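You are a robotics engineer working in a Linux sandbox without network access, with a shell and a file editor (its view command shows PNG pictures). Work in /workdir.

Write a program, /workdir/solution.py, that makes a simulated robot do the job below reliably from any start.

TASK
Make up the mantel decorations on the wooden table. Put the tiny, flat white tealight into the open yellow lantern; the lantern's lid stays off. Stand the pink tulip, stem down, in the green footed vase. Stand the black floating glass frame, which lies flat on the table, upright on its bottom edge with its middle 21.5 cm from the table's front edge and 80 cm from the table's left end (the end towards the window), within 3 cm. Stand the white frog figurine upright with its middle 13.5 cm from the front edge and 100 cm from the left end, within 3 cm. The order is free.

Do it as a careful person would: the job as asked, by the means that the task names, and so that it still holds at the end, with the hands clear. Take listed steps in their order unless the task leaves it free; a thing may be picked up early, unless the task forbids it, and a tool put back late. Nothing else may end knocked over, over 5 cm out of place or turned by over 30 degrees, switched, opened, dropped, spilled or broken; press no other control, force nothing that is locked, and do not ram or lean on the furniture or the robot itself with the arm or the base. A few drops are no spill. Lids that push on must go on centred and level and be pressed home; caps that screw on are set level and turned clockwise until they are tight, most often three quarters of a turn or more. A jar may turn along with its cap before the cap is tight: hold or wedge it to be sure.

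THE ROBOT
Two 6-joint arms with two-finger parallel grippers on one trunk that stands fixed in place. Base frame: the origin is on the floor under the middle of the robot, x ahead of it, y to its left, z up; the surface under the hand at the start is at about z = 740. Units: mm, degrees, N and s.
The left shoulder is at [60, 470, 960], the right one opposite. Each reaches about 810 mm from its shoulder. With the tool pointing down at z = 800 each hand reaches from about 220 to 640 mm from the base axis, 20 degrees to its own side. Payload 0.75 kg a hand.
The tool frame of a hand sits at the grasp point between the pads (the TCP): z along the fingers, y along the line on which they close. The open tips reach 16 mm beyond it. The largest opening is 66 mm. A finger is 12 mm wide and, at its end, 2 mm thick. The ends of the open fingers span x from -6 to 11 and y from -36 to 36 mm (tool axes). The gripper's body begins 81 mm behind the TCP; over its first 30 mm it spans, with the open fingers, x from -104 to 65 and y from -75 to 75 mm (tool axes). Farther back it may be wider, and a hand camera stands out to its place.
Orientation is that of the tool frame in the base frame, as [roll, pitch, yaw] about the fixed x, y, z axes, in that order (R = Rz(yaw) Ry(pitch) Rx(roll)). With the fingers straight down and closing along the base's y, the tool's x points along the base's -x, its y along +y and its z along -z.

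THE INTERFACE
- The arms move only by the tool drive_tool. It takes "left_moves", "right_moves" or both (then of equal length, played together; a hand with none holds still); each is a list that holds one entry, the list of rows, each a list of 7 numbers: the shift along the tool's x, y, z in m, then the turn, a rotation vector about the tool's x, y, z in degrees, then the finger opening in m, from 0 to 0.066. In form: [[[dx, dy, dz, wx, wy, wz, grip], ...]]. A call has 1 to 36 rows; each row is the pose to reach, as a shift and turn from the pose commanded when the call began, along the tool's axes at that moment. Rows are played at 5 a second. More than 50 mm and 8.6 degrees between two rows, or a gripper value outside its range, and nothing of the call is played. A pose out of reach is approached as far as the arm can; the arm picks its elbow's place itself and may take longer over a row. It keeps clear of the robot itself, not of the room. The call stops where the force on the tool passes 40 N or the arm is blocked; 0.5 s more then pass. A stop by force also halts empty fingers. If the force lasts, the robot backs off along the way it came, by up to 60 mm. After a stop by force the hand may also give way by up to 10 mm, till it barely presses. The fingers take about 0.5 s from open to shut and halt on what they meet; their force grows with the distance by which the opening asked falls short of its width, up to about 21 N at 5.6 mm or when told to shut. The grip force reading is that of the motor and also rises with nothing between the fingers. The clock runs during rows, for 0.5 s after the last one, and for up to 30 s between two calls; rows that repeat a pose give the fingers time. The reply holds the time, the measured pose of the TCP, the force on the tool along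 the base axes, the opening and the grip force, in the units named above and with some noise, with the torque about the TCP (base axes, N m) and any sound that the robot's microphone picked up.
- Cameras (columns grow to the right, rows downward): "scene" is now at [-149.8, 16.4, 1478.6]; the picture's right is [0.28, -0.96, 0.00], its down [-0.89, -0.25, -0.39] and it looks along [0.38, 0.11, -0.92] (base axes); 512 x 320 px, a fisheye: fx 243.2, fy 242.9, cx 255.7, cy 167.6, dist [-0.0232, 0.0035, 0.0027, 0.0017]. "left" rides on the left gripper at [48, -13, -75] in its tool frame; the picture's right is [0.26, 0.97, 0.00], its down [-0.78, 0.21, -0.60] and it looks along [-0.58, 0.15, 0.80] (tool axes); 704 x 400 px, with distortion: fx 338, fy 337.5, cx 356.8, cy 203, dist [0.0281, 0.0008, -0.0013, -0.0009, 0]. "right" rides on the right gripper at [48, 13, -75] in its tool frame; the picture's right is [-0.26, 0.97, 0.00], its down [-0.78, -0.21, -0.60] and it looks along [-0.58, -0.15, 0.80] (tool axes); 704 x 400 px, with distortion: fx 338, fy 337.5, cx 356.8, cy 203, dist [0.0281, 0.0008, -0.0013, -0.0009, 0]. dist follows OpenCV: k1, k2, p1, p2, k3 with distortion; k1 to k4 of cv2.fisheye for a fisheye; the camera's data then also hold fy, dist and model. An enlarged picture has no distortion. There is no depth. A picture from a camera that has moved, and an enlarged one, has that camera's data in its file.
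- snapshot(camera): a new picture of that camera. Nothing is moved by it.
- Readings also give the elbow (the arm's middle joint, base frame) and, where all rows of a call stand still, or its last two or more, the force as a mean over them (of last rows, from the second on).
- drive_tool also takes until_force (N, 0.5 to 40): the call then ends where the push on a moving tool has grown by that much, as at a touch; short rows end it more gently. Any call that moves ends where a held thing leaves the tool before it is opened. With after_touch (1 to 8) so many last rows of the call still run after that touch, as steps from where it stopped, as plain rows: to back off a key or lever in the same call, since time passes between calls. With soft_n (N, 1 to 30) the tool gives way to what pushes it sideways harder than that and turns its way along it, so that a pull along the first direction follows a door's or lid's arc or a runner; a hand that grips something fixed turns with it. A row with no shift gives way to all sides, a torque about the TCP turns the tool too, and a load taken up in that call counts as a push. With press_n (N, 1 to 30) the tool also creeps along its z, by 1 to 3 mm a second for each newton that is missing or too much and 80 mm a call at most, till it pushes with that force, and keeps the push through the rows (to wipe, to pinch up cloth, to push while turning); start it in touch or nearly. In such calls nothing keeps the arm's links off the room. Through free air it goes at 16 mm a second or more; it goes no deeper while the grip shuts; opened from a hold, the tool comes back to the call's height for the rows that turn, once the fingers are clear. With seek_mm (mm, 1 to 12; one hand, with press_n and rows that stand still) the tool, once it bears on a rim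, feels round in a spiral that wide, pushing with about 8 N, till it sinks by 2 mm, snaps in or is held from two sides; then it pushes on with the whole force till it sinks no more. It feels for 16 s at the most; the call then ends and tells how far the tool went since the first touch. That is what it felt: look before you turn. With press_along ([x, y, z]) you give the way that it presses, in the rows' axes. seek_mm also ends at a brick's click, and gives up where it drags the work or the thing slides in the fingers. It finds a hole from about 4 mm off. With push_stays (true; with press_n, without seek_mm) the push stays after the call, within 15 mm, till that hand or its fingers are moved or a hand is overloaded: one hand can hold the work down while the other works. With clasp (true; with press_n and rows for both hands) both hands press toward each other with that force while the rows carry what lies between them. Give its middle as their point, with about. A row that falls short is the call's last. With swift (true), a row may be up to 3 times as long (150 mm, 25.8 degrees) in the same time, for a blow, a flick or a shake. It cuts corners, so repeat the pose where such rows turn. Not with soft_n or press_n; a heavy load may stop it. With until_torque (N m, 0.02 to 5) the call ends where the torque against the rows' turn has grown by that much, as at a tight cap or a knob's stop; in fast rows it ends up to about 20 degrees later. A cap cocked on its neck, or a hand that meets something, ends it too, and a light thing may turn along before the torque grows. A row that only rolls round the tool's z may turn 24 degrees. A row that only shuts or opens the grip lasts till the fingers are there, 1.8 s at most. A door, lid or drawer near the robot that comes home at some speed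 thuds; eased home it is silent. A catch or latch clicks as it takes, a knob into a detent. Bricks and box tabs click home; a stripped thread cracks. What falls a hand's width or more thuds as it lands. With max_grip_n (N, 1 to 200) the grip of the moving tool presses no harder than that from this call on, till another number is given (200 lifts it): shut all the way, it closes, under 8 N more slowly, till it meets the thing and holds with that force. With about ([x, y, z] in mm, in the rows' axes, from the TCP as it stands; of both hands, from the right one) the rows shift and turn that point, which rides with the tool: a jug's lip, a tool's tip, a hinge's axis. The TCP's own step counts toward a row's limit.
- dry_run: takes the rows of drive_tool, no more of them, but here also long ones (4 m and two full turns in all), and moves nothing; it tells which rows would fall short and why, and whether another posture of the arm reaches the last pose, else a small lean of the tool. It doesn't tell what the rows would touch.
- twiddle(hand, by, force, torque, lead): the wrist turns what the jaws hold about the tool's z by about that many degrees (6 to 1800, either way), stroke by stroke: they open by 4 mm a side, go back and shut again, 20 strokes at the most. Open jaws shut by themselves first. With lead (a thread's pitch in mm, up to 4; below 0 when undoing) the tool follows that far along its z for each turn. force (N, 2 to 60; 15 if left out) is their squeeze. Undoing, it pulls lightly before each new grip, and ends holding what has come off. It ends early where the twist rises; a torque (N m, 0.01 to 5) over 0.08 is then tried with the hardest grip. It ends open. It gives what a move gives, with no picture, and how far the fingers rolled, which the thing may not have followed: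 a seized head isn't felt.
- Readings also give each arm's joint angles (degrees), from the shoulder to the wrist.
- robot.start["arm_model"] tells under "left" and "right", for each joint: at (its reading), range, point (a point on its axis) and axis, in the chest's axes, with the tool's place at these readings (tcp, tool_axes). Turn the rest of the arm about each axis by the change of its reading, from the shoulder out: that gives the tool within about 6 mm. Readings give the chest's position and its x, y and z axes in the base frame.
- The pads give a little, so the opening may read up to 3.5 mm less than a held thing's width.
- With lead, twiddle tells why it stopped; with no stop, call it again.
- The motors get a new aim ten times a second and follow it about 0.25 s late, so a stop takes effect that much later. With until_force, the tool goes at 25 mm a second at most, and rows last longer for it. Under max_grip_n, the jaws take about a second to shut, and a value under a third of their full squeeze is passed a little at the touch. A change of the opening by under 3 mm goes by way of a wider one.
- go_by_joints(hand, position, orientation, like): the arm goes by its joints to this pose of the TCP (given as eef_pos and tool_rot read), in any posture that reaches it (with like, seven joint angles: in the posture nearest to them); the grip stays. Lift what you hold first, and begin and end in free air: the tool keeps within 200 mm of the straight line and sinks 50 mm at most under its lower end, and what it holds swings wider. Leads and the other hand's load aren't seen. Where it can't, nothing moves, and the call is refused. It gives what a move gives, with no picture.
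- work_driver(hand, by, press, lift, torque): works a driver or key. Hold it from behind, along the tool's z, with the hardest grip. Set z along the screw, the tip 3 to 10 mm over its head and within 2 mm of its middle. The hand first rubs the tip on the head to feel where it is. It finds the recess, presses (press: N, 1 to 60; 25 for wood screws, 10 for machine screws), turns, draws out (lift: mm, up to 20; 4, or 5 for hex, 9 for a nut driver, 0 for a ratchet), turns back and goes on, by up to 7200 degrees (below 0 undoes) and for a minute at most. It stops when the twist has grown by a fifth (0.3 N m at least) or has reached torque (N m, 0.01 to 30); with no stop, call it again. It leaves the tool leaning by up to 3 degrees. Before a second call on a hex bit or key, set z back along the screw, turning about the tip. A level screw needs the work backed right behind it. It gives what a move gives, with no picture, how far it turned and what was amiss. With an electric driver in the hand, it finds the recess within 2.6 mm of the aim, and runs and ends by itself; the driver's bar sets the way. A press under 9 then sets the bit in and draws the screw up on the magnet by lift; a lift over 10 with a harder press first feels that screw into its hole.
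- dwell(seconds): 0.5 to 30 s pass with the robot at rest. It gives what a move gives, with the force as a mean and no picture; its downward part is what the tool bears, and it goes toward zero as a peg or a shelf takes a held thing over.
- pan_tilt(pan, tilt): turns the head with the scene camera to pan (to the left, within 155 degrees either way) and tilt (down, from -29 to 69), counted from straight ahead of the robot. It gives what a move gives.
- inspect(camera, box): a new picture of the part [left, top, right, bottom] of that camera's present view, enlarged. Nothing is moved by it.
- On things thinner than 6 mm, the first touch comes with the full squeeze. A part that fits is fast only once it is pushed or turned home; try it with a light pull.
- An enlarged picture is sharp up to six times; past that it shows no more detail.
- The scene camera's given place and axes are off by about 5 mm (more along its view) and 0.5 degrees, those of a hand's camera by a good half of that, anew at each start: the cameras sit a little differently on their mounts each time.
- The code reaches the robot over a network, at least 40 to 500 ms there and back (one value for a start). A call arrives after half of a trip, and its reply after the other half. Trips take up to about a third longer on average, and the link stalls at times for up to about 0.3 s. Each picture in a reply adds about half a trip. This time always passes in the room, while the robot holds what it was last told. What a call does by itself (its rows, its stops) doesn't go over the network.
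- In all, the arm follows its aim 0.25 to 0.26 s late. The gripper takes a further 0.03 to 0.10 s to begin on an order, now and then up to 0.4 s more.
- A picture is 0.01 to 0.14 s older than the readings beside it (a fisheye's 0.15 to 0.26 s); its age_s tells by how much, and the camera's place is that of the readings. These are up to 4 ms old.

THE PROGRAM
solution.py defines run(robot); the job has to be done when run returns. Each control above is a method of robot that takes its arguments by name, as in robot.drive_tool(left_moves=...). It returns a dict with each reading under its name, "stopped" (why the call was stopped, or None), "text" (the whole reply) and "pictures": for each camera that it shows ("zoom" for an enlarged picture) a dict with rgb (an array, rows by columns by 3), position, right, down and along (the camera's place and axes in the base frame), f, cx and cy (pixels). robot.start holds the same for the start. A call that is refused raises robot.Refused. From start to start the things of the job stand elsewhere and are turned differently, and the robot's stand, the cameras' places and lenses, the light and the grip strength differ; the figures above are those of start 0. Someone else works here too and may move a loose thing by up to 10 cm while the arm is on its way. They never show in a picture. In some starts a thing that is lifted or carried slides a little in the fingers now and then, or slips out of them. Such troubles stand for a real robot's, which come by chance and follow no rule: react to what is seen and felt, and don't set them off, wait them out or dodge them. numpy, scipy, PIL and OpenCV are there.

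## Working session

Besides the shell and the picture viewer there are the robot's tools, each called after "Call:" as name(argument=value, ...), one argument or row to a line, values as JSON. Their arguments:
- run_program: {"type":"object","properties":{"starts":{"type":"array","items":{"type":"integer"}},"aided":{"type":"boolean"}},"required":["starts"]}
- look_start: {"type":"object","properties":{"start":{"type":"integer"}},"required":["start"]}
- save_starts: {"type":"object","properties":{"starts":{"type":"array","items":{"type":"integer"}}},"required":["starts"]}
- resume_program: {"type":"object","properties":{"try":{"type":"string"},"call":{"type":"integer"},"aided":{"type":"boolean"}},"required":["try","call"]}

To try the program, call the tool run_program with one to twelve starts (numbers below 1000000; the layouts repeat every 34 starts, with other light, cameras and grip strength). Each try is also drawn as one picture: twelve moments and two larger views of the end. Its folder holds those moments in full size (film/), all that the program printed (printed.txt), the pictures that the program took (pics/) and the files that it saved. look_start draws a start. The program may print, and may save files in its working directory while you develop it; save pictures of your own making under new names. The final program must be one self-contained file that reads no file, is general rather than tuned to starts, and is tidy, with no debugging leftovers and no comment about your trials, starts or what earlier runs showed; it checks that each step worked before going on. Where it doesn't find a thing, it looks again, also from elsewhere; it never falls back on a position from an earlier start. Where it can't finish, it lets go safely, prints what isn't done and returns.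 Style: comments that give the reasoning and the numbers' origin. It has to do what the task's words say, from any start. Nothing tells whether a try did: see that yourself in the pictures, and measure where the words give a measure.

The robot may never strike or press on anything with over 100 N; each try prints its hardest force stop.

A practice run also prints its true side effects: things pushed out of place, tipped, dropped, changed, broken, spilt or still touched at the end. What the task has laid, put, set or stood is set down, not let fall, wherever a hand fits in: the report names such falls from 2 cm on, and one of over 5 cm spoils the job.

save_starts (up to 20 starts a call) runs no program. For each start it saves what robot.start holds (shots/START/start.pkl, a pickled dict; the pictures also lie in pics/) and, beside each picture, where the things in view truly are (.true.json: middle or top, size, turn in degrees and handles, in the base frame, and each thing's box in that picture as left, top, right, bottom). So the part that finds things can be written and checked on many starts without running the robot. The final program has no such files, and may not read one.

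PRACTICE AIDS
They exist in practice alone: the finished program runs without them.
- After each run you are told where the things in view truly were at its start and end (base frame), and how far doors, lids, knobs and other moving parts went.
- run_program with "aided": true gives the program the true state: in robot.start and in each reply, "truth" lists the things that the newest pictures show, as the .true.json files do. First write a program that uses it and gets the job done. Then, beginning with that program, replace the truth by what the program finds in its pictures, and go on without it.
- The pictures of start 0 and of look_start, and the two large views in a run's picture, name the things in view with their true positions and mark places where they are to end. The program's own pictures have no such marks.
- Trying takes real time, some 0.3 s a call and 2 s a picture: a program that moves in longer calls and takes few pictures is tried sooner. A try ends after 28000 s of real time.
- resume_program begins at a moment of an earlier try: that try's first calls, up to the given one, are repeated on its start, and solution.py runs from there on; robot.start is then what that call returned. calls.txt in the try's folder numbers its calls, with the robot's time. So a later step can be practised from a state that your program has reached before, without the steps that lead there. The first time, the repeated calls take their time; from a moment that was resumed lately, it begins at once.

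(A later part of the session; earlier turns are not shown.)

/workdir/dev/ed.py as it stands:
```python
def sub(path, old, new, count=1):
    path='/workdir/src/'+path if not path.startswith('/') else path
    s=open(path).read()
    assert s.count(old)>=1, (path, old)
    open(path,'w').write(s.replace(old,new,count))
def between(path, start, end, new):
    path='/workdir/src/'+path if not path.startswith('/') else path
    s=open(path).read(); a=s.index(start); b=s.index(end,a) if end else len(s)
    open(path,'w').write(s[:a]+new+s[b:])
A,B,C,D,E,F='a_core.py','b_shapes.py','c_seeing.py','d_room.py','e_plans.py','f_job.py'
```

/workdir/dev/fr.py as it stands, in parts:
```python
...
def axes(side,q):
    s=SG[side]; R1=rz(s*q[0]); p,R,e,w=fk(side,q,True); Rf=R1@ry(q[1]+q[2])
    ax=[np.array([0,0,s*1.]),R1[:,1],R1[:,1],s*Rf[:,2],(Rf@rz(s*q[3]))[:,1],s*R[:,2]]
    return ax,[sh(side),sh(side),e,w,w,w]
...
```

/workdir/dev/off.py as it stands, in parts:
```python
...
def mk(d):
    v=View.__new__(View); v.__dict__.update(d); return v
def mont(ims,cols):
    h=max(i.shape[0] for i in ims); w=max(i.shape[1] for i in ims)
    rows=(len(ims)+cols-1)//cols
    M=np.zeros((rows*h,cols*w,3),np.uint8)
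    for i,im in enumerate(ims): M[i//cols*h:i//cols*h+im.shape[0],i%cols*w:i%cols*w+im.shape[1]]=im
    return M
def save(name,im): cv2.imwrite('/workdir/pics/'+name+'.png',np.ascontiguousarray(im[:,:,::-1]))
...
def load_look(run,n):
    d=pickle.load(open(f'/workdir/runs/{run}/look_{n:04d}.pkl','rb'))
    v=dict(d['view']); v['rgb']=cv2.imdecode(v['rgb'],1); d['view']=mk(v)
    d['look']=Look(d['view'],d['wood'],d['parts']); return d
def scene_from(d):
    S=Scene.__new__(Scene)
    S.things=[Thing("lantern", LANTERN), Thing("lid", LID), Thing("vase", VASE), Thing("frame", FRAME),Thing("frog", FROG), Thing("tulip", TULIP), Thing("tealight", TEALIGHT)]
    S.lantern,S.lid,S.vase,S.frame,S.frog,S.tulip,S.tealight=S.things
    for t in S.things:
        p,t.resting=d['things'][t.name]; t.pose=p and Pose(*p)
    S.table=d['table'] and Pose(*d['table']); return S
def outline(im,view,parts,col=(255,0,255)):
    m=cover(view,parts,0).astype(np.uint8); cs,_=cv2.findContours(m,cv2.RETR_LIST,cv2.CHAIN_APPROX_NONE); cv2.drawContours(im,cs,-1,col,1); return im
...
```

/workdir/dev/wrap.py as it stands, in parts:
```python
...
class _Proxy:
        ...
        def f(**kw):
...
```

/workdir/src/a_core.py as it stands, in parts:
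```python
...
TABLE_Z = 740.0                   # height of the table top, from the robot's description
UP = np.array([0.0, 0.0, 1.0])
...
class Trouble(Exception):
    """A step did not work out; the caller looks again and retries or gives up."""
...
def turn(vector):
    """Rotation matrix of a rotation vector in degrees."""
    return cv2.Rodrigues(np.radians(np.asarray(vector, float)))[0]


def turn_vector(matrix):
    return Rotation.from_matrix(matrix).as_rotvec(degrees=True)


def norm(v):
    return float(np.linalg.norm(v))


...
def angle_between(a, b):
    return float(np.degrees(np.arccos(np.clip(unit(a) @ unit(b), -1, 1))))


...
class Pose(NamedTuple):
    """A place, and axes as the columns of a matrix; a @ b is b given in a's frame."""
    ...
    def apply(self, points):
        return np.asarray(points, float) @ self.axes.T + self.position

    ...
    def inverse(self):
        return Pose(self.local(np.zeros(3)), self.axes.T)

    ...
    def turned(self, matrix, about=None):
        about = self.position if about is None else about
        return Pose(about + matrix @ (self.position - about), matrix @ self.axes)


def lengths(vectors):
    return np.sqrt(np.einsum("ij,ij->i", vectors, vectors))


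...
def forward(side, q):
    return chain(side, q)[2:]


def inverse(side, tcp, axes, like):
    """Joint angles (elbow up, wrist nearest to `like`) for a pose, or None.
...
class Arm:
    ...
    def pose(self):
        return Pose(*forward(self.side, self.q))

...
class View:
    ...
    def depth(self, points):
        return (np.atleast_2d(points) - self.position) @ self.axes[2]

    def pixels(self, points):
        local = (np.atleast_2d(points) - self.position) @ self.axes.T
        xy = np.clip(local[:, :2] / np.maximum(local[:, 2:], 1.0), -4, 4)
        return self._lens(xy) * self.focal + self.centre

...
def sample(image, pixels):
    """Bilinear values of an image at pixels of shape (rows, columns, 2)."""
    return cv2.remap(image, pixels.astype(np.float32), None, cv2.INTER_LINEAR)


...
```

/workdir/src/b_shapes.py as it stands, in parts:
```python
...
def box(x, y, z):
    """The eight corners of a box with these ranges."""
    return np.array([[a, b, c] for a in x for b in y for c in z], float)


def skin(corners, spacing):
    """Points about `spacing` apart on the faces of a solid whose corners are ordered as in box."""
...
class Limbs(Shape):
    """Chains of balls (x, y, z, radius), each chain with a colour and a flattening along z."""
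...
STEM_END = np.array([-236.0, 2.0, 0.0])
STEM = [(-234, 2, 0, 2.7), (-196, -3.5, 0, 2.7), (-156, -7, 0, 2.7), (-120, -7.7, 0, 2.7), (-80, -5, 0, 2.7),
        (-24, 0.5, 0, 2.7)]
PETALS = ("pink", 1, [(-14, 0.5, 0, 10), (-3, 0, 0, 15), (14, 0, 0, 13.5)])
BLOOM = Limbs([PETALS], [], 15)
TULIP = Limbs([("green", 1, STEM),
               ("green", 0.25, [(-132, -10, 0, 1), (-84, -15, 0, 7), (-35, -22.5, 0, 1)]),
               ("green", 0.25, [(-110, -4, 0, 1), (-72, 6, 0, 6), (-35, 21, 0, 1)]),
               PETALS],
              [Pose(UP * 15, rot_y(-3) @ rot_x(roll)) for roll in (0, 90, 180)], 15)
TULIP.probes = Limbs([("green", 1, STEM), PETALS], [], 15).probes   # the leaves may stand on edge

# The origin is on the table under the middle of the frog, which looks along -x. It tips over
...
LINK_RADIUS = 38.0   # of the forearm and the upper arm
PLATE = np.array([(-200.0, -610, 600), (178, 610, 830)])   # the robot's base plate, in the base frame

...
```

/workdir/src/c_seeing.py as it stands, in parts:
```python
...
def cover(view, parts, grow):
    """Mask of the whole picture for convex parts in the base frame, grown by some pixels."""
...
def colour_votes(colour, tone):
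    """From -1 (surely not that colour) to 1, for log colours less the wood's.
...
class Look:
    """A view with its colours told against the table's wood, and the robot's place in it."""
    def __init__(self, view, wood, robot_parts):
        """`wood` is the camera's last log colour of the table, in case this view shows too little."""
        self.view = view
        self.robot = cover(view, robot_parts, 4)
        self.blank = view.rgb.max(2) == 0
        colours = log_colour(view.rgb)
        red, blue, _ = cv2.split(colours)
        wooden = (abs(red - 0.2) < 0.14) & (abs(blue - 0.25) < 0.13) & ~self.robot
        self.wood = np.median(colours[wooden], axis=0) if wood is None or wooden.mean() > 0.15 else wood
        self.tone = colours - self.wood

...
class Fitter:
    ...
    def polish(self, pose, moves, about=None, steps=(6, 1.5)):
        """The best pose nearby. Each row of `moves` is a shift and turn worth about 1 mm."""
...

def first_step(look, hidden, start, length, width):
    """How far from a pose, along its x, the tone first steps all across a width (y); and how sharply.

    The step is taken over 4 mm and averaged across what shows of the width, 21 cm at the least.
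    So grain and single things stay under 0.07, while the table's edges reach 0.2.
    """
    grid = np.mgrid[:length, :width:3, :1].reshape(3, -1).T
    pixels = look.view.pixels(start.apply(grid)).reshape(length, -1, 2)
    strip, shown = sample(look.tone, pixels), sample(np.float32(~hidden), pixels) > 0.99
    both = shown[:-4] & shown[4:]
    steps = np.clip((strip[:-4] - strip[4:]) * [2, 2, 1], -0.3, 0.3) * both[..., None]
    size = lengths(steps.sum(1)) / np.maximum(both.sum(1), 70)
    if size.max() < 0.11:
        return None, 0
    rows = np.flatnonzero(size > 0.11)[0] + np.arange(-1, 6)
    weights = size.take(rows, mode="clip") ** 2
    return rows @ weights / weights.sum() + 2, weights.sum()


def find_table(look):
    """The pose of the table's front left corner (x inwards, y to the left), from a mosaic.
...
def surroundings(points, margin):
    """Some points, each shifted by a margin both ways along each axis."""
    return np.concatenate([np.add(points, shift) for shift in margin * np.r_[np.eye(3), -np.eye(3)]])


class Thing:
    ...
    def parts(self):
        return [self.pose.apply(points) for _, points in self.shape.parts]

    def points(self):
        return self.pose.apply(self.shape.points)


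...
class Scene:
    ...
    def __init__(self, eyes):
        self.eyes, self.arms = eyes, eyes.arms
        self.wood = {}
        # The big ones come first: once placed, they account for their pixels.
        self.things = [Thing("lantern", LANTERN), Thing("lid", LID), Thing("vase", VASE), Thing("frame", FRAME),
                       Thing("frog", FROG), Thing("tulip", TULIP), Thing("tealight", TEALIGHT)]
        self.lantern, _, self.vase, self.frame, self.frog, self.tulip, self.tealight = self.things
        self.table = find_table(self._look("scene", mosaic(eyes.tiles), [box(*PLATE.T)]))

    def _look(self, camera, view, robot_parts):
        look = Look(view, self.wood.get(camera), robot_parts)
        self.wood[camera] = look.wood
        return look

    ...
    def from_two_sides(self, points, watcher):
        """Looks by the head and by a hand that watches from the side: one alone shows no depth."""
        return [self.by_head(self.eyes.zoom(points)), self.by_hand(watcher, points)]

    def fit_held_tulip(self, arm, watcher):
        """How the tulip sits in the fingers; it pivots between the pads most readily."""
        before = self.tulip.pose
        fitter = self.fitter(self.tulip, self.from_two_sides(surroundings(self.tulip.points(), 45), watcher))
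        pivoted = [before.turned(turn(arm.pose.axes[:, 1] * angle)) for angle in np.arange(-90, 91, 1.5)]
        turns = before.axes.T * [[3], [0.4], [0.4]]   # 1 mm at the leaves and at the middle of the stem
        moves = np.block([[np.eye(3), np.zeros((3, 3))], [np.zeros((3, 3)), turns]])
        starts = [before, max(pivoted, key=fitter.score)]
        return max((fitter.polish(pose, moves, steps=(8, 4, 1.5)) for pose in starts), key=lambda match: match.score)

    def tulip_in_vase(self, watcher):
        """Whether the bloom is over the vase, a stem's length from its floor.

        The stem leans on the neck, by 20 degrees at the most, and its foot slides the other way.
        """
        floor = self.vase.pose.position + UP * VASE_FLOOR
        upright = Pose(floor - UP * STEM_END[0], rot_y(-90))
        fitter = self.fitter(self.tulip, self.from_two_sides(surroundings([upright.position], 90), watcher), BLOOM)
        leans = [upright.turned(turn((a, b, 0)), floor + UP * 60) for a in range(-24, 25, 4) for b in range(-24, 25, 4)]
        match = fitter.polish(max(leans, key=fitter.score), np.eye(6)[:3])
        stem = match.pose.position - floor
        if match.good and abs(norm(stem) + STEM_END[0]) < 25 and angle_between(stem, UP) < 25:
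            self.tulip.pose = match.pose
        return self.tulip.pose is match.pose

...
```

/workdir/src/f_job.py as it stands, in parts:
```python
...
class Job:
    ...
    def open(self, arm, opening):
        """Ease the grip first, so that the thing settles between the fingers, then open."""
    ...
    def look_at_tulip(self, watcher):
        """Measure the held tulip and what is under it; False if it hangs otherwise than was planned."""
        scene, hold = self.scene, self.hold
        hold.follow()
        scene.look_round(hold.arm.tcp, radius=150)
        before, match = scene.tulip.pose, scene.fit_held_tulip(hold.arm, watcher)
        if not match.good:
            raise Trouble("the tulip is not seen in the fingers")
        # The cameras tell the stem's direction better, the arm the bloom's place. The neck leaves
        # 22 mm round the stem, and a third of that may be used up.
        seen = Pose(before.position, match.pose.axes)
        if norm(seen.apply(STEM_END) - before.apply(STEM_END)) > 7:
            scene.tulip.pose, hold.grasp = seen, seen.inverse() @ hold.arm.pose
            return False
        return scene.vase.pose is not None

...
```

View /workdir/pics/a.png

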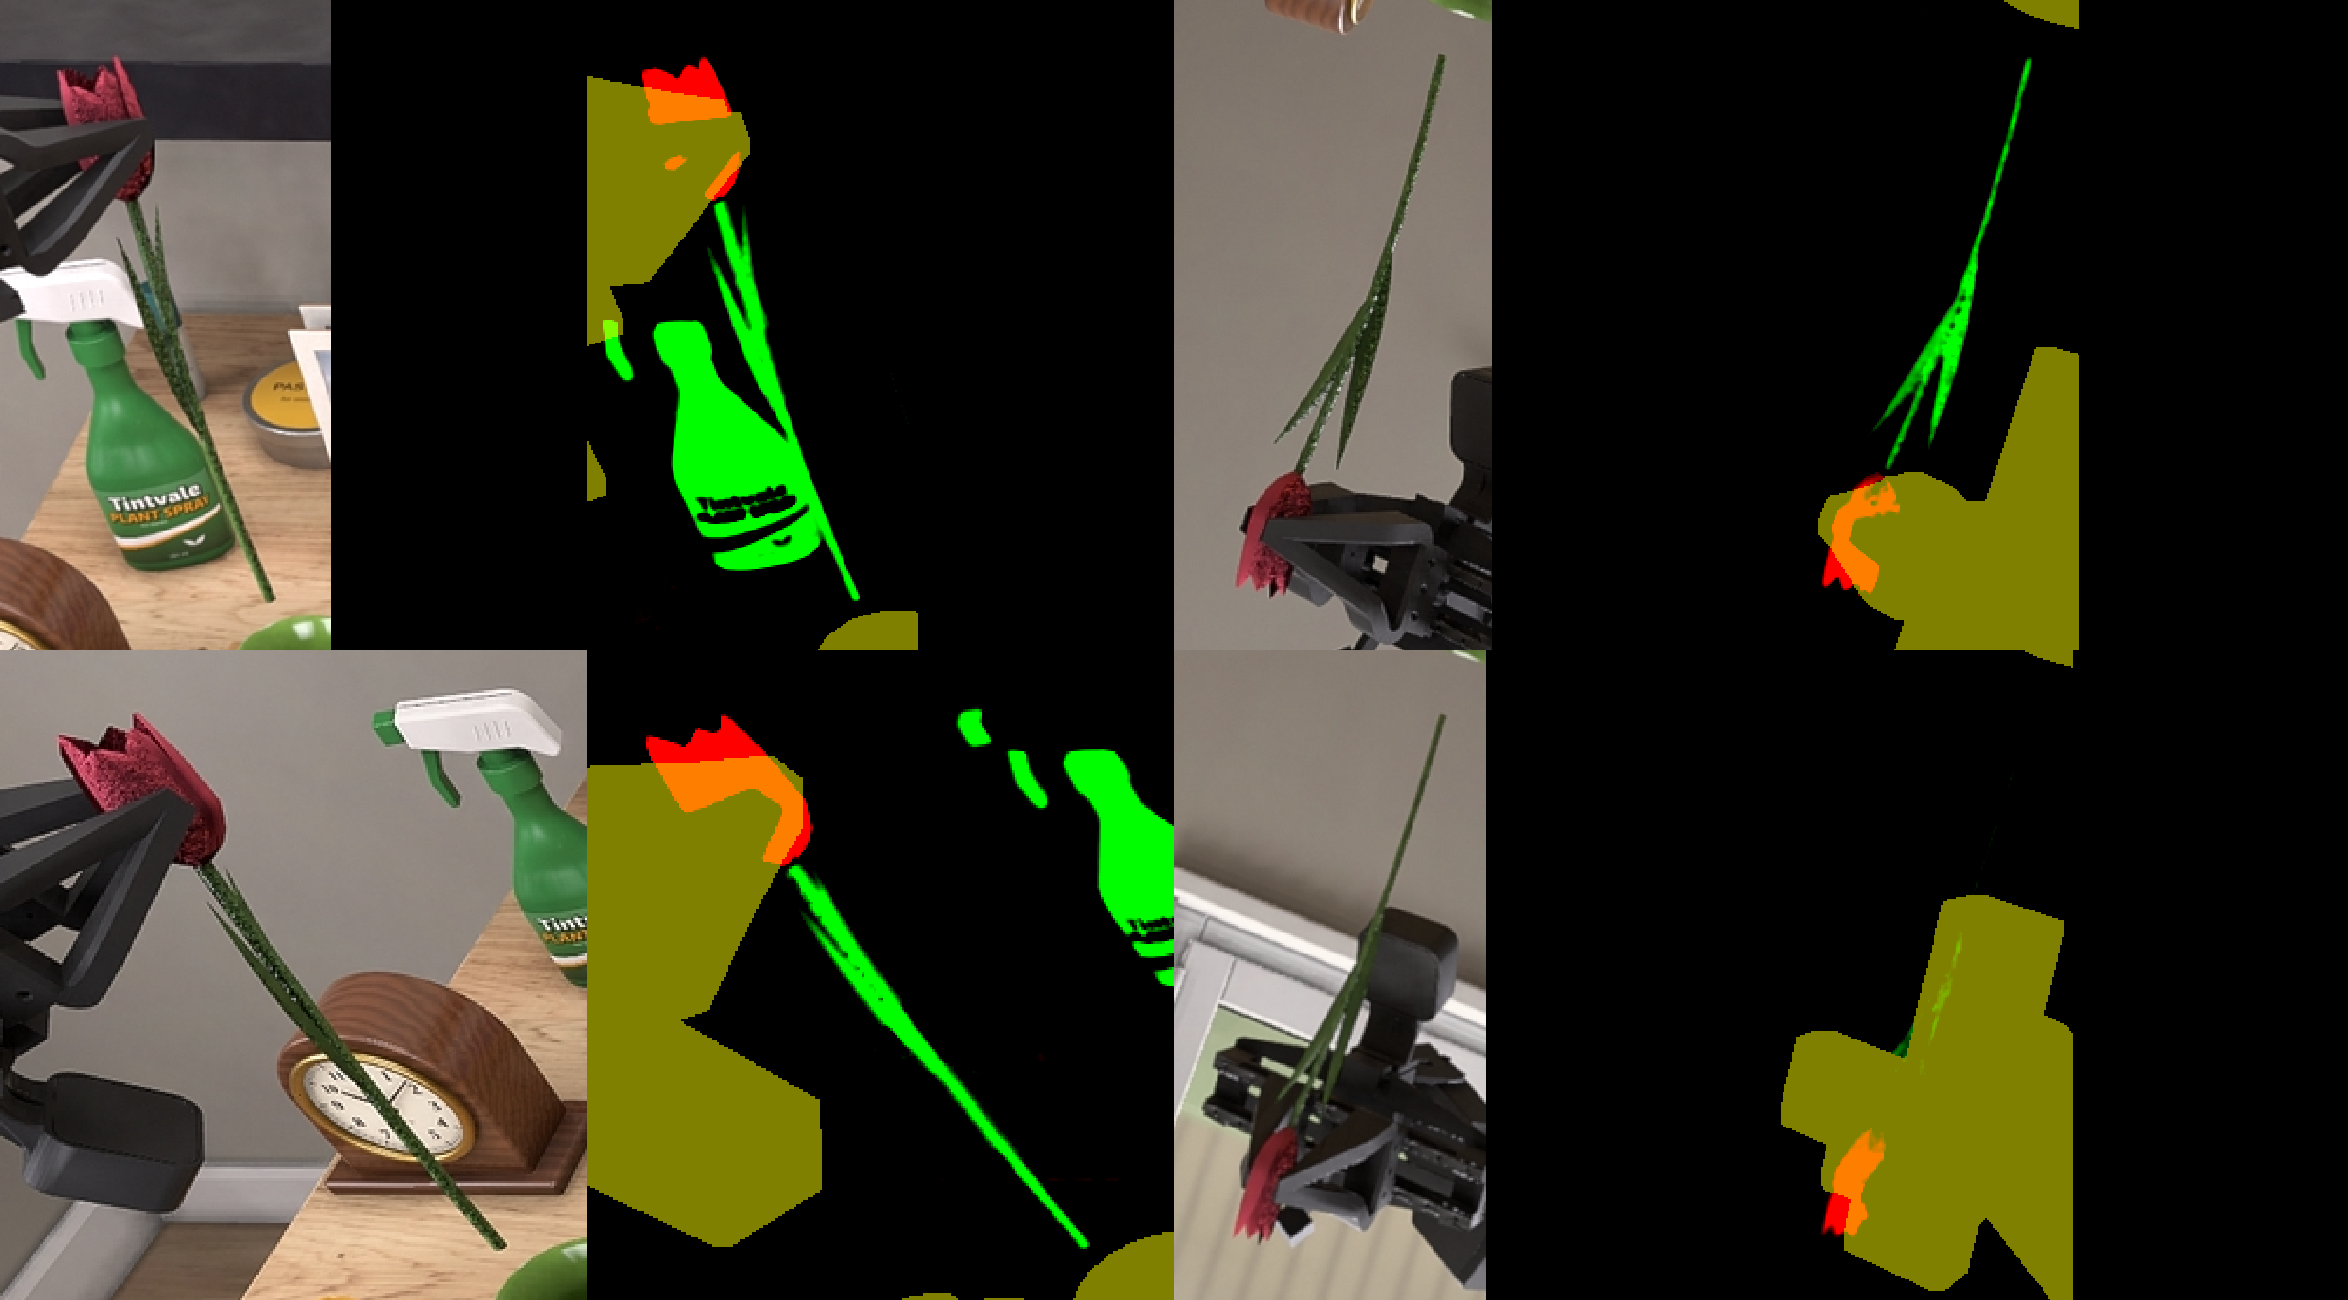

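```bash
cd /workdir && sed -n '116,125p;284,293p' runs/019_start128/calls.txt | cut -c1-420; cut -c1-200 runs/019_start128/log.txt | sed -n '120,200p' | grep -v "upd "
```

```text
116 299.8 s drive_tool
117 302.7 s drive_tool
118 304.7 s drive_tool
119 306.0 s drive_tool
120 307.4 s dwell
121 308.5 s drive_tool
122 309.7 s go_by_joints
123 311.0 s drive_tool
124 313.1 s drive_tool
125 315.9 s drive_tool
284 656.7 s drive_tool
285 658.4 s drive_tool
286 659.9 s drive_tool
287 663.6 s drive_tool
288 664.7 s go_by_joints
289 666.1 s dwell
290 667.6 s drive_tool
291 669.0 s dwell
292 670.6 s drive_tool
293 672.3 s drive_tool
  743 #326   release  -> None (19s)
  743 #326  put_frame  -> None (106s)
  750 #328  frame_done  -> True (15s)
  750 #329  frog_done  -> False (3s)
  771 #341    come_in frog gap 18 tilt 0 n6 q[7, 16, 118, 0, 45, -84] miss [ 0.2  0.  -0.4] F [2.  1.1 6.6] -> True (26s)
  773 #342   take  -> right w 34.6 grasp [ 4.3 14.2 78.9] (45s)
  776 #343      held frog in tool [11.1  5.1 29.3] tilt 3 w 34.5 z 833
  785 #348   release  -> None (13s)
  785 #348  put_frog  -> None (73s)
  792 #351  frog_done  -> True (11s)
  801 #355   look_down  -> True (12s)
  801 #355  tealight_done  -> True (15s)
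  801 #355  tulip_done  -> False (0s)
  836 #375    come_in tulip gap 16 tilt 0 n10 q[44, 40, 90, 0, 50, -36] miss [ 0.2  0.  -0.2] F [ 1.8 -1.7  4.7] -> True (40s)
  838 #376       truth silk tulip [375.0, 257.0, 752.0] -> [375.0, 257.0, 755.0] yaw -171.0 tilt 89
  838 #376   take  -> left w 14.0 grasp [ 0.  -2.9  3.8] (68s)
  850 #379      held tulip in tool [112.9  -3.9   4. ] tilt 89 w 13.7 z 922
  857 #380      held tulip in tool [109.5   2.7  -4.5] tilt 0 w 13.0 z 1193
  857 #384     fit_held_tulip was [ 533.7  310.  1088.3] true [[524.0, 317.0, 1083.0], 0] -> seen 0.77 pur 0.77 spill 0.06 mid [ 529.6  316.  1084.9] tilt 2 (9s)
  857 #384    look_at_tulip  -> False (11s)
  857 #384   come_in vase gap 18 tilt 89 n13 q[18, 10, 132, -1, -51, 1] miss [ -0.7   1.8 190.3] F [1.3 0.5 8.1] -> False (11s)
  864 #389     fit_held_tulip was [ 531.5  307.6 1088.2] true [[523.0, 311.0, 1084.0], 2] -> seen 0.79 pur 0.75 spill 0.07 mid [ 529.1  316.2 1085.1] tilt 4 (9s)
  864 #389    look_at_tulip  -> False (11s)
  864 #389   come_in vase gap 18 tilt 90 n13 q[17, 11, 132, -5, -53, 5] miss [ -0.3  -0.1 190.2] F [-1.  -2.6  6. ] -> False (11s)
  871 #394     fit_held_tulip was [ 531.9  306.3 1090.2] true [[523.0, 302.0, 1086.0], 7] -> seen 0.78 pur 0.80 spill 0.20 mid [ 530.6  341.  1086.2] tilt 6 (8s)
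  871 #394    look_at_tulip  -> False (11s)
  871 #394   come_in vase gap 18 tilt 91 n13 q[15, 12, 132, -12, -56, 13] miss [ -0.4  -0.8 192.2] F [ 0.7 -3.5  5.4] -> False (11s)
  880 #399     fit_held_tulip was [ 532.3  307.1 1090.1] true [[526.0, 289.0, 1088.0], 13] -> seen 0.77 pur 0.86 spill 0.16 mid [ 535.1  344.2 1089.9] tilt 16 (8s)
  880 #399    look_at_tulip  -> False (11s)
  880 #399   come_in vase gap 18 tilt 94 n13 q[21, 14, 133, 5, -60, 9] miss [  0.4  -0.6 192.1] F [2.3 2.1 7.3] -> False (11s)
  887 #400      held tulip in tool [106.8   1.6  -3.9] tilt 28 w 12.9 z 1195
  887 #404     fit_held_tulip was [ 532.2  308.5 1090.3] true [[519.0, 264.0, 1098.0], 28] -> seen 0.77 pur 0.77 spill 0.16 mid [ 528.9  338.7 1087. ] tilt 9 (12s)
  887 #404    look_at_tulip  -> False (14s)
  887 #404   come_in vase gap 18 tilt 96 n13 q[19, 15, 132, 1, -63, 27] miss [  0.    1.2 192.3] F [ 1.2 -1.7  6.8] -> False (14s)
  887 #404  put_tulip TROUBLE the tulip could not be brought to the vase
  913 #408      held tulip in tool [111.1  -5.8   2.4] tilt 88 w 12.9 z 759
  914 #409       truth silk tulip [374.0, 256.0, 757.0] -> [373.0, 257.0, 753.0] yaw -170.0 tilt 88
  919 #412   release  -> None (11s)
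  933 #425  recover  -> None (115s)
  933 #425  tulip_done  -> False (0s)
  982 #443    come_in tulip gap 18 tilt 0 n11 q[43, 40, 90, 0, 50, 145] miss [-0.9  0.6 -1. ] F [ 1.  -0.8  3.2] -> True (32s)
  984 #444   take  -> left w 13.1 grasp [ 0.9  3.8 -2.2] (52s)
  996 #447      held tulip in tool [-111.5    5.6    3.8] tilt 88 w 13.1 z 905
 1003 #448      held tulip in tool [-108.3    1.2   -3.3] tilt 2 w 13.1 z 1191
 1003 #452     fit_held_tulip was [ 527.9  311.7 1084.9] true [[516.0, 321.0, 1082.0], 2] -> seen 0.83 pur 0.69 spill 0.12 mid [ 511.8  311.4 1084.1] tilt 9 (9s)
 1003 #452    look_at_tulip TROUBLE the tulip is not seen in the fingers
 1003 #452   come_in TROUBLE the tulip is not seen in the fingers
 1003 #452  put_tulip TROUBLE the tulip is not seen in the fingers
 1021 #455      held tulip in tool [-110.4    6.6    3.7] tilt 87 w 12.2 z 757
 1028 #459   release  -> None (10s)
 1042 #472  recover  -> None (73s)
 1042 #472  tulip_done  -> False (0s)
 1042 #473  frame_done  -> True (5s)
 1042 #474  frog_done  -> True (2s)
 1064 #478   look_down  -> True (10s)
 1064 #478  tealight_done  -> True (12s)
 1064 #478  tulip_done  -> False (0s)
 1093 #497    come_in tulip gap 18 tilt 0 n11 q[43, 40, 90, 0, 50, 146] miss [-0.4  0.2  0.8] F [ 2.3 -3.1  5.1] -> True (28s)
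 1095 #498       truth silk tulip [370.0, 256.0, 752.0] -> [368.0, 257.0, 755.0] yaw -166.0 tilt 89
 1095 #498   take  -> left w 14.0 grasp [-1.6  3.  -2.8] (41s)
 1106 #501      held tulip in tool [-112.1    7.4    2.8] tilt 89 w 13.3 z 906
 1113 #502      held tulip in tool [-108.7    2.6   -5.8] tilt 2 w 12.8 z 1191
 1113 #506     fit_held_tulip was [ 527.   310.1 1087.7] true [[514.0, 320.0, 1082.0], 2] -> seen 0.82 pur 0.69 spill 0.12 mid [ 510.8  311.3 1084.4] tilt 8 (8s)
 1113 #506    look_at_tulip TROUBLE the tulip is not seen in the fingers
 1113 #506   come_in TROUBLE the tulip is not seen in the fingers
 1113 #506  put_tulip TROUBLE the tulip is not seen in the fingers
 1132 #509      held tulip in tool [-111.8    7.4    2.7] tilt 89 w 12.8 z 758
 1133 #510       truth silk tulip [367.0, 259.0, 755.0] -> [367.0, 259.0, 752.0] yaw -169.0 tilt 87
 1138 #513   release  -> None (8s)
```

```bash
cd /workdir && python - <<'E'
exec(open('dev/ed.py').read())
sub(B,'''TULIP.probes = Limbs([("green", 1, STEM), PETALS], [], 15).probes   # the leaves may stand on edge
''','''STALK = Limbs([("green", 1, STEM), PETALS], [], 15)   # without the leaves, which may stand on edge
TULIP.probes = STALK.probes
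''')
sub(C,'''        wooden = (abs(red - 0.2) < 0.14) & (abs(blue - 0.25) < 0.13) & ~self.robot
''','''        wooden = (abs(red - 0.2) < 0.14) & (abs(blue - 0.25) < 0.13) & cover(view, [TABLE_TOP], 0) & ~self.robot
''')
sub(B,'''PLATE = np.array(''','''TABLE_TOP = skin(box((300, 800), (-950, 650), (TABLE_Z, TABLE_Z)), 100)   # roughly, for any stand of the robot
PLATE = np.array(''')
sub(C,'''        self.table = find_table(''','''        for arm, _, view, *_ in eyes.sightings:   # the hand cameras learn the wood's colour
            self._look(arm.side, view, [])
        self.table = find_table(''')
between(C,'''    def fit_held_tulip(''','''    def tulip_in_vase(''','''    def fit_held_tulip(self, arm, watcher):
        """How the tulip sits in the fingers; it pivots between the pads most readily."""
        before = self.tulip.pose
        fitter = self.fitter(self.tulip, self.from_two_sides(surroundings(self.tulip.points(), 45), watcher), STALK)
        for view, maps in fitter.sources:   # before a green patch wider than the leaves, the stem cannot be told
            pixel = view.depth(before.position)[0] / view.focal[0]
            patch = cv2.GaussianBlur(np.float32(maps["green"] > 0), (0, 0), 16 / pixel) > 0.45
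            maps["green"][cv2.distanceTransform(np.uint8(~patch), cv2.DIST_L2, 3) * pixel < 6] = 0
        _, pivot, sideways = arm.pose.axes.T
        sideways = np.cross(pivot, before.axes[:, 0])
        swings = [before.turned(turn(pivot * a) @ turn(sideways * b))
                  for a in np.arange(-90, 91, 1.5) for b in np.arange(-6, 6.1, 1.5) if abs(a) < 15 or abs(b) < 2]
        turns = before.axes.T * [[8], [0.4], [0.4]]   # 1 mm at the middle of the stem, which is bent by 7 mm
        moves = np.block([[np.eye(3), np.zeros((3, 3))], [np.zeros((3, 3)), turns]])
        return fitter.polish(max(swings, key=fitter.score), moves, steps=(4, 2, 1))

''')
sub(C,'''        _, pivot, sideways = arm.pose.axes.T
''','''        pivot = arm.pose.axes[:, 1]
''')
E
cat > dev/heldfit.py <<'E'
exec(open('/workdir/dev/off.py').read())
import time,re,types
def cases(run):
    ns=sorted(int(f[-8:-4]) for f in glob.glob(f'/workdir/runs/{run}/look_*.pkl'))
    calls=[int(re.search(r'#(\d+)',l).group(1)) for l in open(f'/workdir/runs/{run}/log.txt') if 'fit_held' in l]
    return [(c-2,c) for c in calls],ns
ims=[]
for run in sys.argv[1:]:
    cs,ns=cases(run)
    woods={}
    for n in ns[::-1]:
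        d=pickle.load(open(f'/workdir/runs/{run}/look_{n:04d}.pkl','rb'))
        if d['cam']!='scene' and d['cam'] not in woods and d['view']['dist'] is not None:
            v=dict(d['view']); v['rgb']=cv2.imdecode(v['rgb'],1); woods[d['cam']]=Look(mk(v),None,d['parts']).wood
    print(run,{k:np.round(v,2).tolist() for k,v in woods.items()})
    for a,b in cs:
        ds=[load_look(run,n) for n in (a,b)]; S=scene_from(ds[0])
        looks=[ds[0]['look'],Look(ds[1]['view'],woods[ds[1]['cam']],ds[1]['parts'])]
        S.from_two_sides=lambda p,w:looks
        side='left' if ds[1]['cam']=='right' else 'right'
        arm=types.SimpleNamespace(pose=Pose(*forward(side,ds[0]['arms'][side][0])))
        t0=time.time(); m=S.fit_held_tulip(arm,None); b4=S.tulip.pose; t=ds[0]['truth'].get('silk tulip',{})
        print(a,'seen %.2f pur %.2f spill %.2f'%m[2:],'bloom',m.pose.position-b4.position,'end',m.pose.apply(STEM_END)-b4.apply(STEM_END),'roll %.0f'%turn_vector(b4.axes.T@m.pose.axes)[0],'tilt %.1f'%angle_between(m.pose.axes[:,0],UP),'true',t.get('tilt'),'mid err',m.pose.apply([-105,-1,0])-t.get('centre',0),'vase err',S.vase.pose.position[:2]-ds[0]['truth'].get('footed vase',{'centre':[0,0]})['centre'][:2],'%.0fs'%(time.time()-t0))
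        for d in ds:
            v=d['view']; im=outline(v.rgb.copy(),v,[m.pose.apply(p) for _,p in STALK.parts]); uv=v.pixels(m.pose.apply(TULIP.points)); lo=np.maximum(uv.min(0)-20,0).astype(int); hi=(uv.max(0)+20).astype(int)
            c=im[lo[1]:hi[1],lo[0]:hi[0]]; ims.append(cv2.resize(c,None,fx=min(380/c.shape[0],230/c.shape[1]),fy=min(380/c.shape[0],230/c.shape[1])))
save('a',mont(ims,8))
E
python dev/heldfit.py 019_start128 019_start103
```

```text
019_start128 {'left': [0.20000000298023224, 0.23000000417232513, 5.039999961853027], 'right': [0.1899999976158142, 0.20000000298023224, 5.150000095367432]}
150 seen 0.90 pur 0.83 spill 0.07 bloom [-0.4 -0.4 -1.7] end [-1.6  3.9 -1.6] roll 1 tilt 1.7 true 1 mid err [ 6.7 -4.2  1.2] vase err [ 5.3 -6.4] 1s
195 seen 0.89 pur 0.84 spill 0.07 bloom [-1.   0.7 -1.3] end [-6.4  9.1 -1.1] roll -3 tilt 2.7 true 2 mid err [ 5.9 -4.7  1.2] vase err [ 5.2 -6.3] 1s
247 seen 0.81 pur 0.84 spill 0.05 bloom [-0.4  2.8 -3.5] end [-11.2   3.8  -3.3] roll -4 tilt 2.8 true 2 mid err [ 6.8 -2.9 -0.4] vase err [ 5.2 -6.2] 1s
382 seen 0.79 pur 0.87 spill 0.05 bloom [-1.6  3.  -4.5] end [-5.6  3.1 -4.5] roll -4 tilt 0.9 true 0 mid err [ 6.2 -3.8 -0.1] vase err [ 5.2 -6.3] 2s
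387 seen 0.79 pur 0.83 spill 0.13 bloom [-1.8  4.7 -4.2] end [ 0.2 26.1 -3. ] roll -9 tilt 5.5 true 2 mid err [ 7.4 11.   0.4] vase err [ 5.2 -6.3] 2s
392 seen 0.79 pur 0.79 spill 0.05 bloom [-2.4  2.3 -3.9] end [ -5.4 -15.1  -3.3] roll 7 tilt 4.4 true 7 mid err [ 5.3 -1.3  0.7] vase err [ 5.2 -6.3] 1s
397 seen 0.80 pur 0.81 spill 0.12 bloom [-1.4  6.4 -4.3] end [ 8.2 33.4 -2.3] roll -16 tilt 7.1 true 13 mid err [ 8.8 37.  -1.4] vase err [ 5.2 -6.3] 2s
402 seen 0.80 pur 0.80 spill 0.12 bloom [-1.5 11.3 -5.4] end [-2.8 57.2 -0.6] roll -9 tilt 11.3 true 28 mid err [ 10.9  76.4 -11.2] vase err [ 5.2 -6.3] 1s
450 seen 0.86 pur 0.73 spill 0.09 bloom [-1.   1.8 -0.8] end [-28.6  -4.7   1.2] roll 36 tilt 7.1 true 2 mid err [-2.3 -9.2  1.7] vase err [ 5.2 -6.3] 1s
504 seen 0.85 pur 0.73 spill 0.08 bloom [-0.6  2.8 -4.4] end [-32.7  -4.6  -1.9] roll 36 tilt 7.9 true 2 mid err [-1.9 -9.2  2.2] vase err [ 5.2 -6.2] 1s
019_start103 {'left': [0.1899999976158142, 0.2199999988079071, 5.050000190734863], 'right': [0.1899999976158142, 0.2199999988079071, 5.179999828338623]}
123 seen 0.89 pur 0.84 spill 0.04 bloom [ 0.1  2.4 -2.3] end [-5.   8.9 -2.2] roll 8 tilt 2.0 true 2 mid err [1.2 1.6 1.1] vase err [-0.9 -0. ] 1s
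128 seen 0.90 pur 0.84 spill 0.06 bloom [ 0.9  2.7 -2. ] end [ 3.8  6.6 -1.9] roll -6 tilt 1.3 true 0 mid err [ 2.  2. -0.] vase err [-0.9 -0. ] 1s
133 seen 0.90 pur 0.82 spill 0.05 bloom [ 0.5  2.6 -2.1] end [ 1.3  4.4 -2.1] roll -7 tilt 0.8 true 0 mid err [1.4 0.8 0.8] vase err [-0.9 -0. ] 1s
139 seen 0.87 pur 0.83 spill 0.06 bloom [ 1.1  2.6 -2.9] end [-3.2 -1.1 -2.9] roll 0 tilt 1.3 true 2 mid err [1.9 1.8 0.2] vase err [-0.9 -0. ] 1s
144 seen 0.87 pur 0.83 spill 0.05 bloom [ 0.8  2.8 -2. ] end [-2.8 -2.1 -2. ] roll -6 tilt 1.4 true 2 mid err [1.7 1.6 0.6] vase err [-0.9 -0. ] 1s
numpy/_core/fromnumeric.py:3860: RuntimeWarning: Mean of empty slice.
  return _methods._mean(a, axis=axis, dtype=dtype,
numpy/_core/_methods.py:136: RuntimeWarning: invalid value encountered in divide
  ret = um.true_divide(
```

View /workdir/pics/a.png

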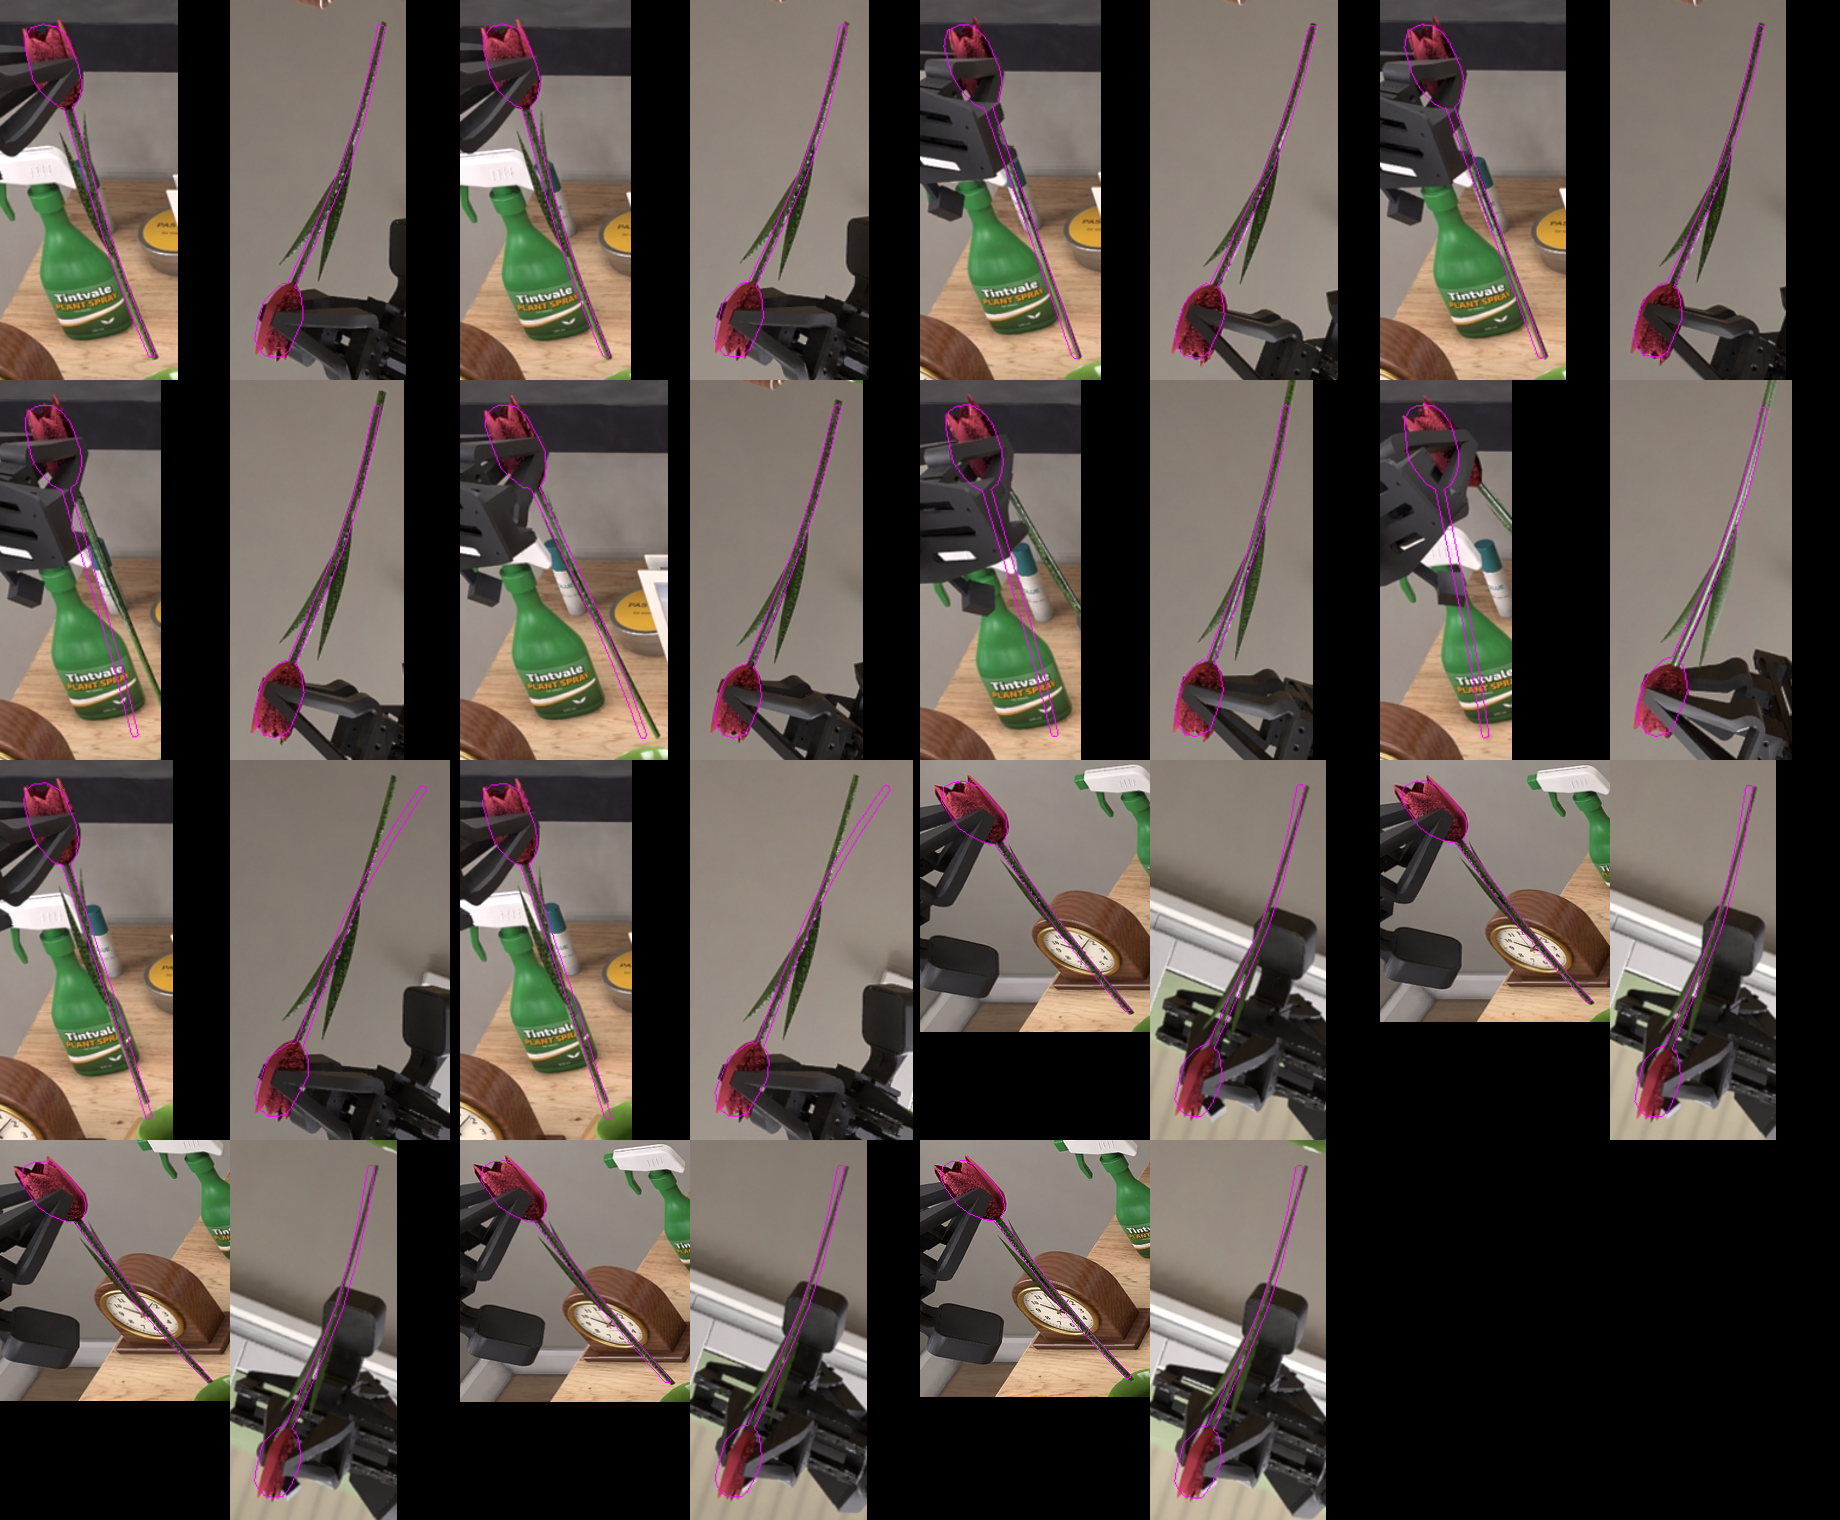

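```bash
cd /workdir && python - <<'E'
exec(open('dev/ed.py').read())
sub(B,'''STALK = Limbs([("green", 1, STEM), PETALS], [], 15)   # without the leaves, which may stand on edge
TULIP.probes = STALK.probes
''','''TULIP.probes = Limbs([("green", 1, STEM), PETALS], [], 15).probes   # the leaves may stand on edge
''')
sub(B,'''PETALS = (''','''BARE_STEM = np.array([(x, np.interp(x, *np.array(STEM).T[:2]), 0) for x in range(-230, -135, 6)])
PETALS = (''')
sub(C,'''def first_step(''','''def stem_maps(look, near):
    """Where a picture shows something thin and green near a point (0 to 1), and where that can be told.

    Before a green patch that is wider than the leaves, such as the bottle, it cannot.
    """
    pixel = look.view.depth(near)[0] / look.view.focal[0]
    green = patches = np.uint8(colour_votes("green", look.tone) > 0)
    for operation, size in ((cv2.MORPH_CLOSE, 12), (cv2.MORPH_OPEN, 30), (cv2.MORPH_DILATE, 10)):
        patches = cv2.morphologyEx(patches, operation,
                                   cv2.getStructuringElement(cv2.MORPH_ELLIPSE, (int(size / pixel) | 1,) * 2))
    thin = cv2.GaussianBlur(np.float32(green > patches), (0, 0), 2 / pixel)
    return thin, np.float32((patches == 0) & ~look.robot | (thin > 0.3))


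def first_step(''')
between(C,'''    def fit_held_tulip(''','''    def tulip_in_vase(''','''    def held_tulip(self, arm, watcher):
        """The tulip's pose, by where its bare stem hangs; None if that is not seen.

        The bloom stays in the fingers, but it can pivot between the pads and give a little sideways.
        """
        before = self.tulip.pose
        pivot = arm.pose.axes[:, 1]
        angles = np.mgrid[-90:90.1:0.5, -12:12.1:0.5].reshape(2, -1).T   # half a degree is 2 mm at the stem's end
        swings = Rotation.from_rotvec(angles @ [pivot, np.cross(pivot, before.axes[:, 0])], degrees=True).as_matrix()
        stems = before.position + BARE_STEM @ before.axes.T @ swings.transpose(0, 2, 1)
        green, told = np.zeros((2, *stems.shape[:2]))
        for look in self.from_two_sides(np.r_[stems[::97, 0], surroundings([before.position], 30)], watcher):
            pixels = look.view.pixels(stems.reshape(-1, 3)).reshape(len(stems), -1, 2)
            for total, layer in zip((green, told), stem_maps(look, before.position)):
                total += sample(layer, pixels)
        best = np.argmax(green.mean(1) - 0.01 * np.sqrt(lengths(angles)))   # where a view cannot tell, it hangs still
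        # A stem of 5 mm, blurred by 2, reaches 0.7 along its middle.
        found = told[best].mean() > 0.5 and green[best].sum() > 0.4 * told[best].sum()
        print(round(told[best].mean(),2), round(green[best].sum() / told[best].sum(),2), angles[best], end=' ')
        return before.turned(swings[best]) if found else None

''')
between(F,'''        before, match = scene.tulip.pose''','''        return scene.vase.pose is not None''','''        seen = scene.held_tulip(hold.arm, watcher)
        if seen is None:
            raise Trouble("the tulip is not seen in the fingers")
        # The neck leaves 22 mm round the stem, and half of that may be used up.
        if norm(seen.apply(STEM_END) - scene.tulip.pose.apply(STEM_END)) > 11:
            scene.tulip.pose, hold.grasp = seen, seen.inverse() @ hold.arm.pose
            return False
''')
s=open('dev/heldfit.py').read()
a=s.index("        t0=time.time()"); b=s.index("save('a'")
s=s[:a]+'''        t0=time.time(); p=S.held_tulip(arm,None); b4=S.tulip.pose; t=ds[0]['truth'].get('silk tulip',{})
        if p is None: print(a,'NONE'); p=b4
        else: print(a,'end',p.apply(STEM_END)-b4.apply(STEM_END),'tilt %.1f'%angle_between(p.axes[:,0],UP),'true',t.get('tilt'),'mid err',p.apply([-105,-1,0])-t.get('centre',0),'%.1fs'%(time.time()-t0))
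        for d in ds:
            v=d['view']; im=outline(v.rgb.copy(),v,[p.apply(q) for _,q in TULIP.parts[:5]+TULIP.parts[-2:]]); uv=v.pixels(p.apply(TULIP.points)); lo=np.maximum(uv.min(0)-20,0).astype(int); hi=(uv.max(0)+20).astype(int)
            c=im[lo[1]:hi[1],lo[0]:hi[0]]; ims.append(cv2.resize(c,None,fx=min(300/c.shape[0],180/c.shape[1]),fy=min(300/c.shape[0],180/c.shape[1])))
'''+s[b:].replace(',8))',',10))')
s=s.replace("if 'fit_held' in l","if 'held_tulip' in l")
open('dev/heldfit.py','w').write(s)
E
python dev/heldfit.py 019_start128 019_start103 2>&1 | grep -v -i "warn\|_mean\|true_div"
```

```text
019_start128 {'left': [0.20000000298023224, 0.23000000417232513, 5.039999961853027], 'right': [0.1899999976158142, 0.20000000298023224, 5.150000095367432]}
1.38 0.48 [-0.5  0. ] 150 end [-1.4  1.5  0. ] tilt 1.3 true 1 mid err [ 6.9 -5.   2.9] 0.2s
1.31 0.51 [-2.5  0. ] 195 end [-6.8  7.7  0.2] tilt 2.7 true 2 mid err [ 6.3 -5.8  2.5] 0.1s
1.38 0.6 [ 3.  -0.5] 247 end [-12.4   1.7   0.3] tilt 3.2 true 2 mid err [ 6.5 -5.5  3.1] 0.1s
1.35 0.64 [ 1.5 -0.5] 382 end [-6.5  0.1  0. ] tilt 1.5 true 0 mid err [ 6.8 -7.   4.4] 0.2s
1.44 0.6 [ 0. -2.] 387 end [-2.9 -7.7  0.1] tilt 1.9 true 2 mid err [ 7.2 -6.8  4.3] 0.2s
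2.0 0.53 [-1.  -5.5] 392 end [ -5.8 -22.1   1. ] tilt 5.6 true 7 mid err [ 6.3 -5.5  4.8] 0.2s
2.0 0.57 [ -3.5 -11.5] 397 end [  0.2 -48.2   4.6] tilt 11.7 true 13 mid err [ 6.4 -3.3  4.5] 0.2s
2.0 0.34 [ 0.5 -4.5] 402 NONE
1.38 0.39 [-75.    1.5] 450 NONE
1.38 0.42 [-74.   2.] 504 end [-168.7  147.7  174.6] tilt 74.5 true 2 mid err [-63.   56.7  81.7] 0.1s
019_start103 {'left': [0.1899999976158142, 0.2199999988079071, 5.050000190734863], 'right': [0.1899999976158142, 0.2199999988079071, 5.179999828338623]}
1.97 0.38 [-2.  0.] 123 NONE
1.88 0.38 [-1.  -1.5] 128 NONE
1.16 0.73 [-45.5 -12. ] 133 end [-40.1 167.6  76.3] tilt 47.3 true 0 mid err [-17.3  71.9  36.5] 0.1s
1.0 0.97 [-58.5 -10.5] 139 end [-49.  196.5 117.1] tilt 59.6 true 2 mid err [-19.1  88.5  54.8] 0.1s
1.0 0.96 [-57.  -10.5] 144 end [-49.4 193.6 111.2] tilt 58.0 true 2 mid err [-19.5  87.1  51.6] 0.1s
```

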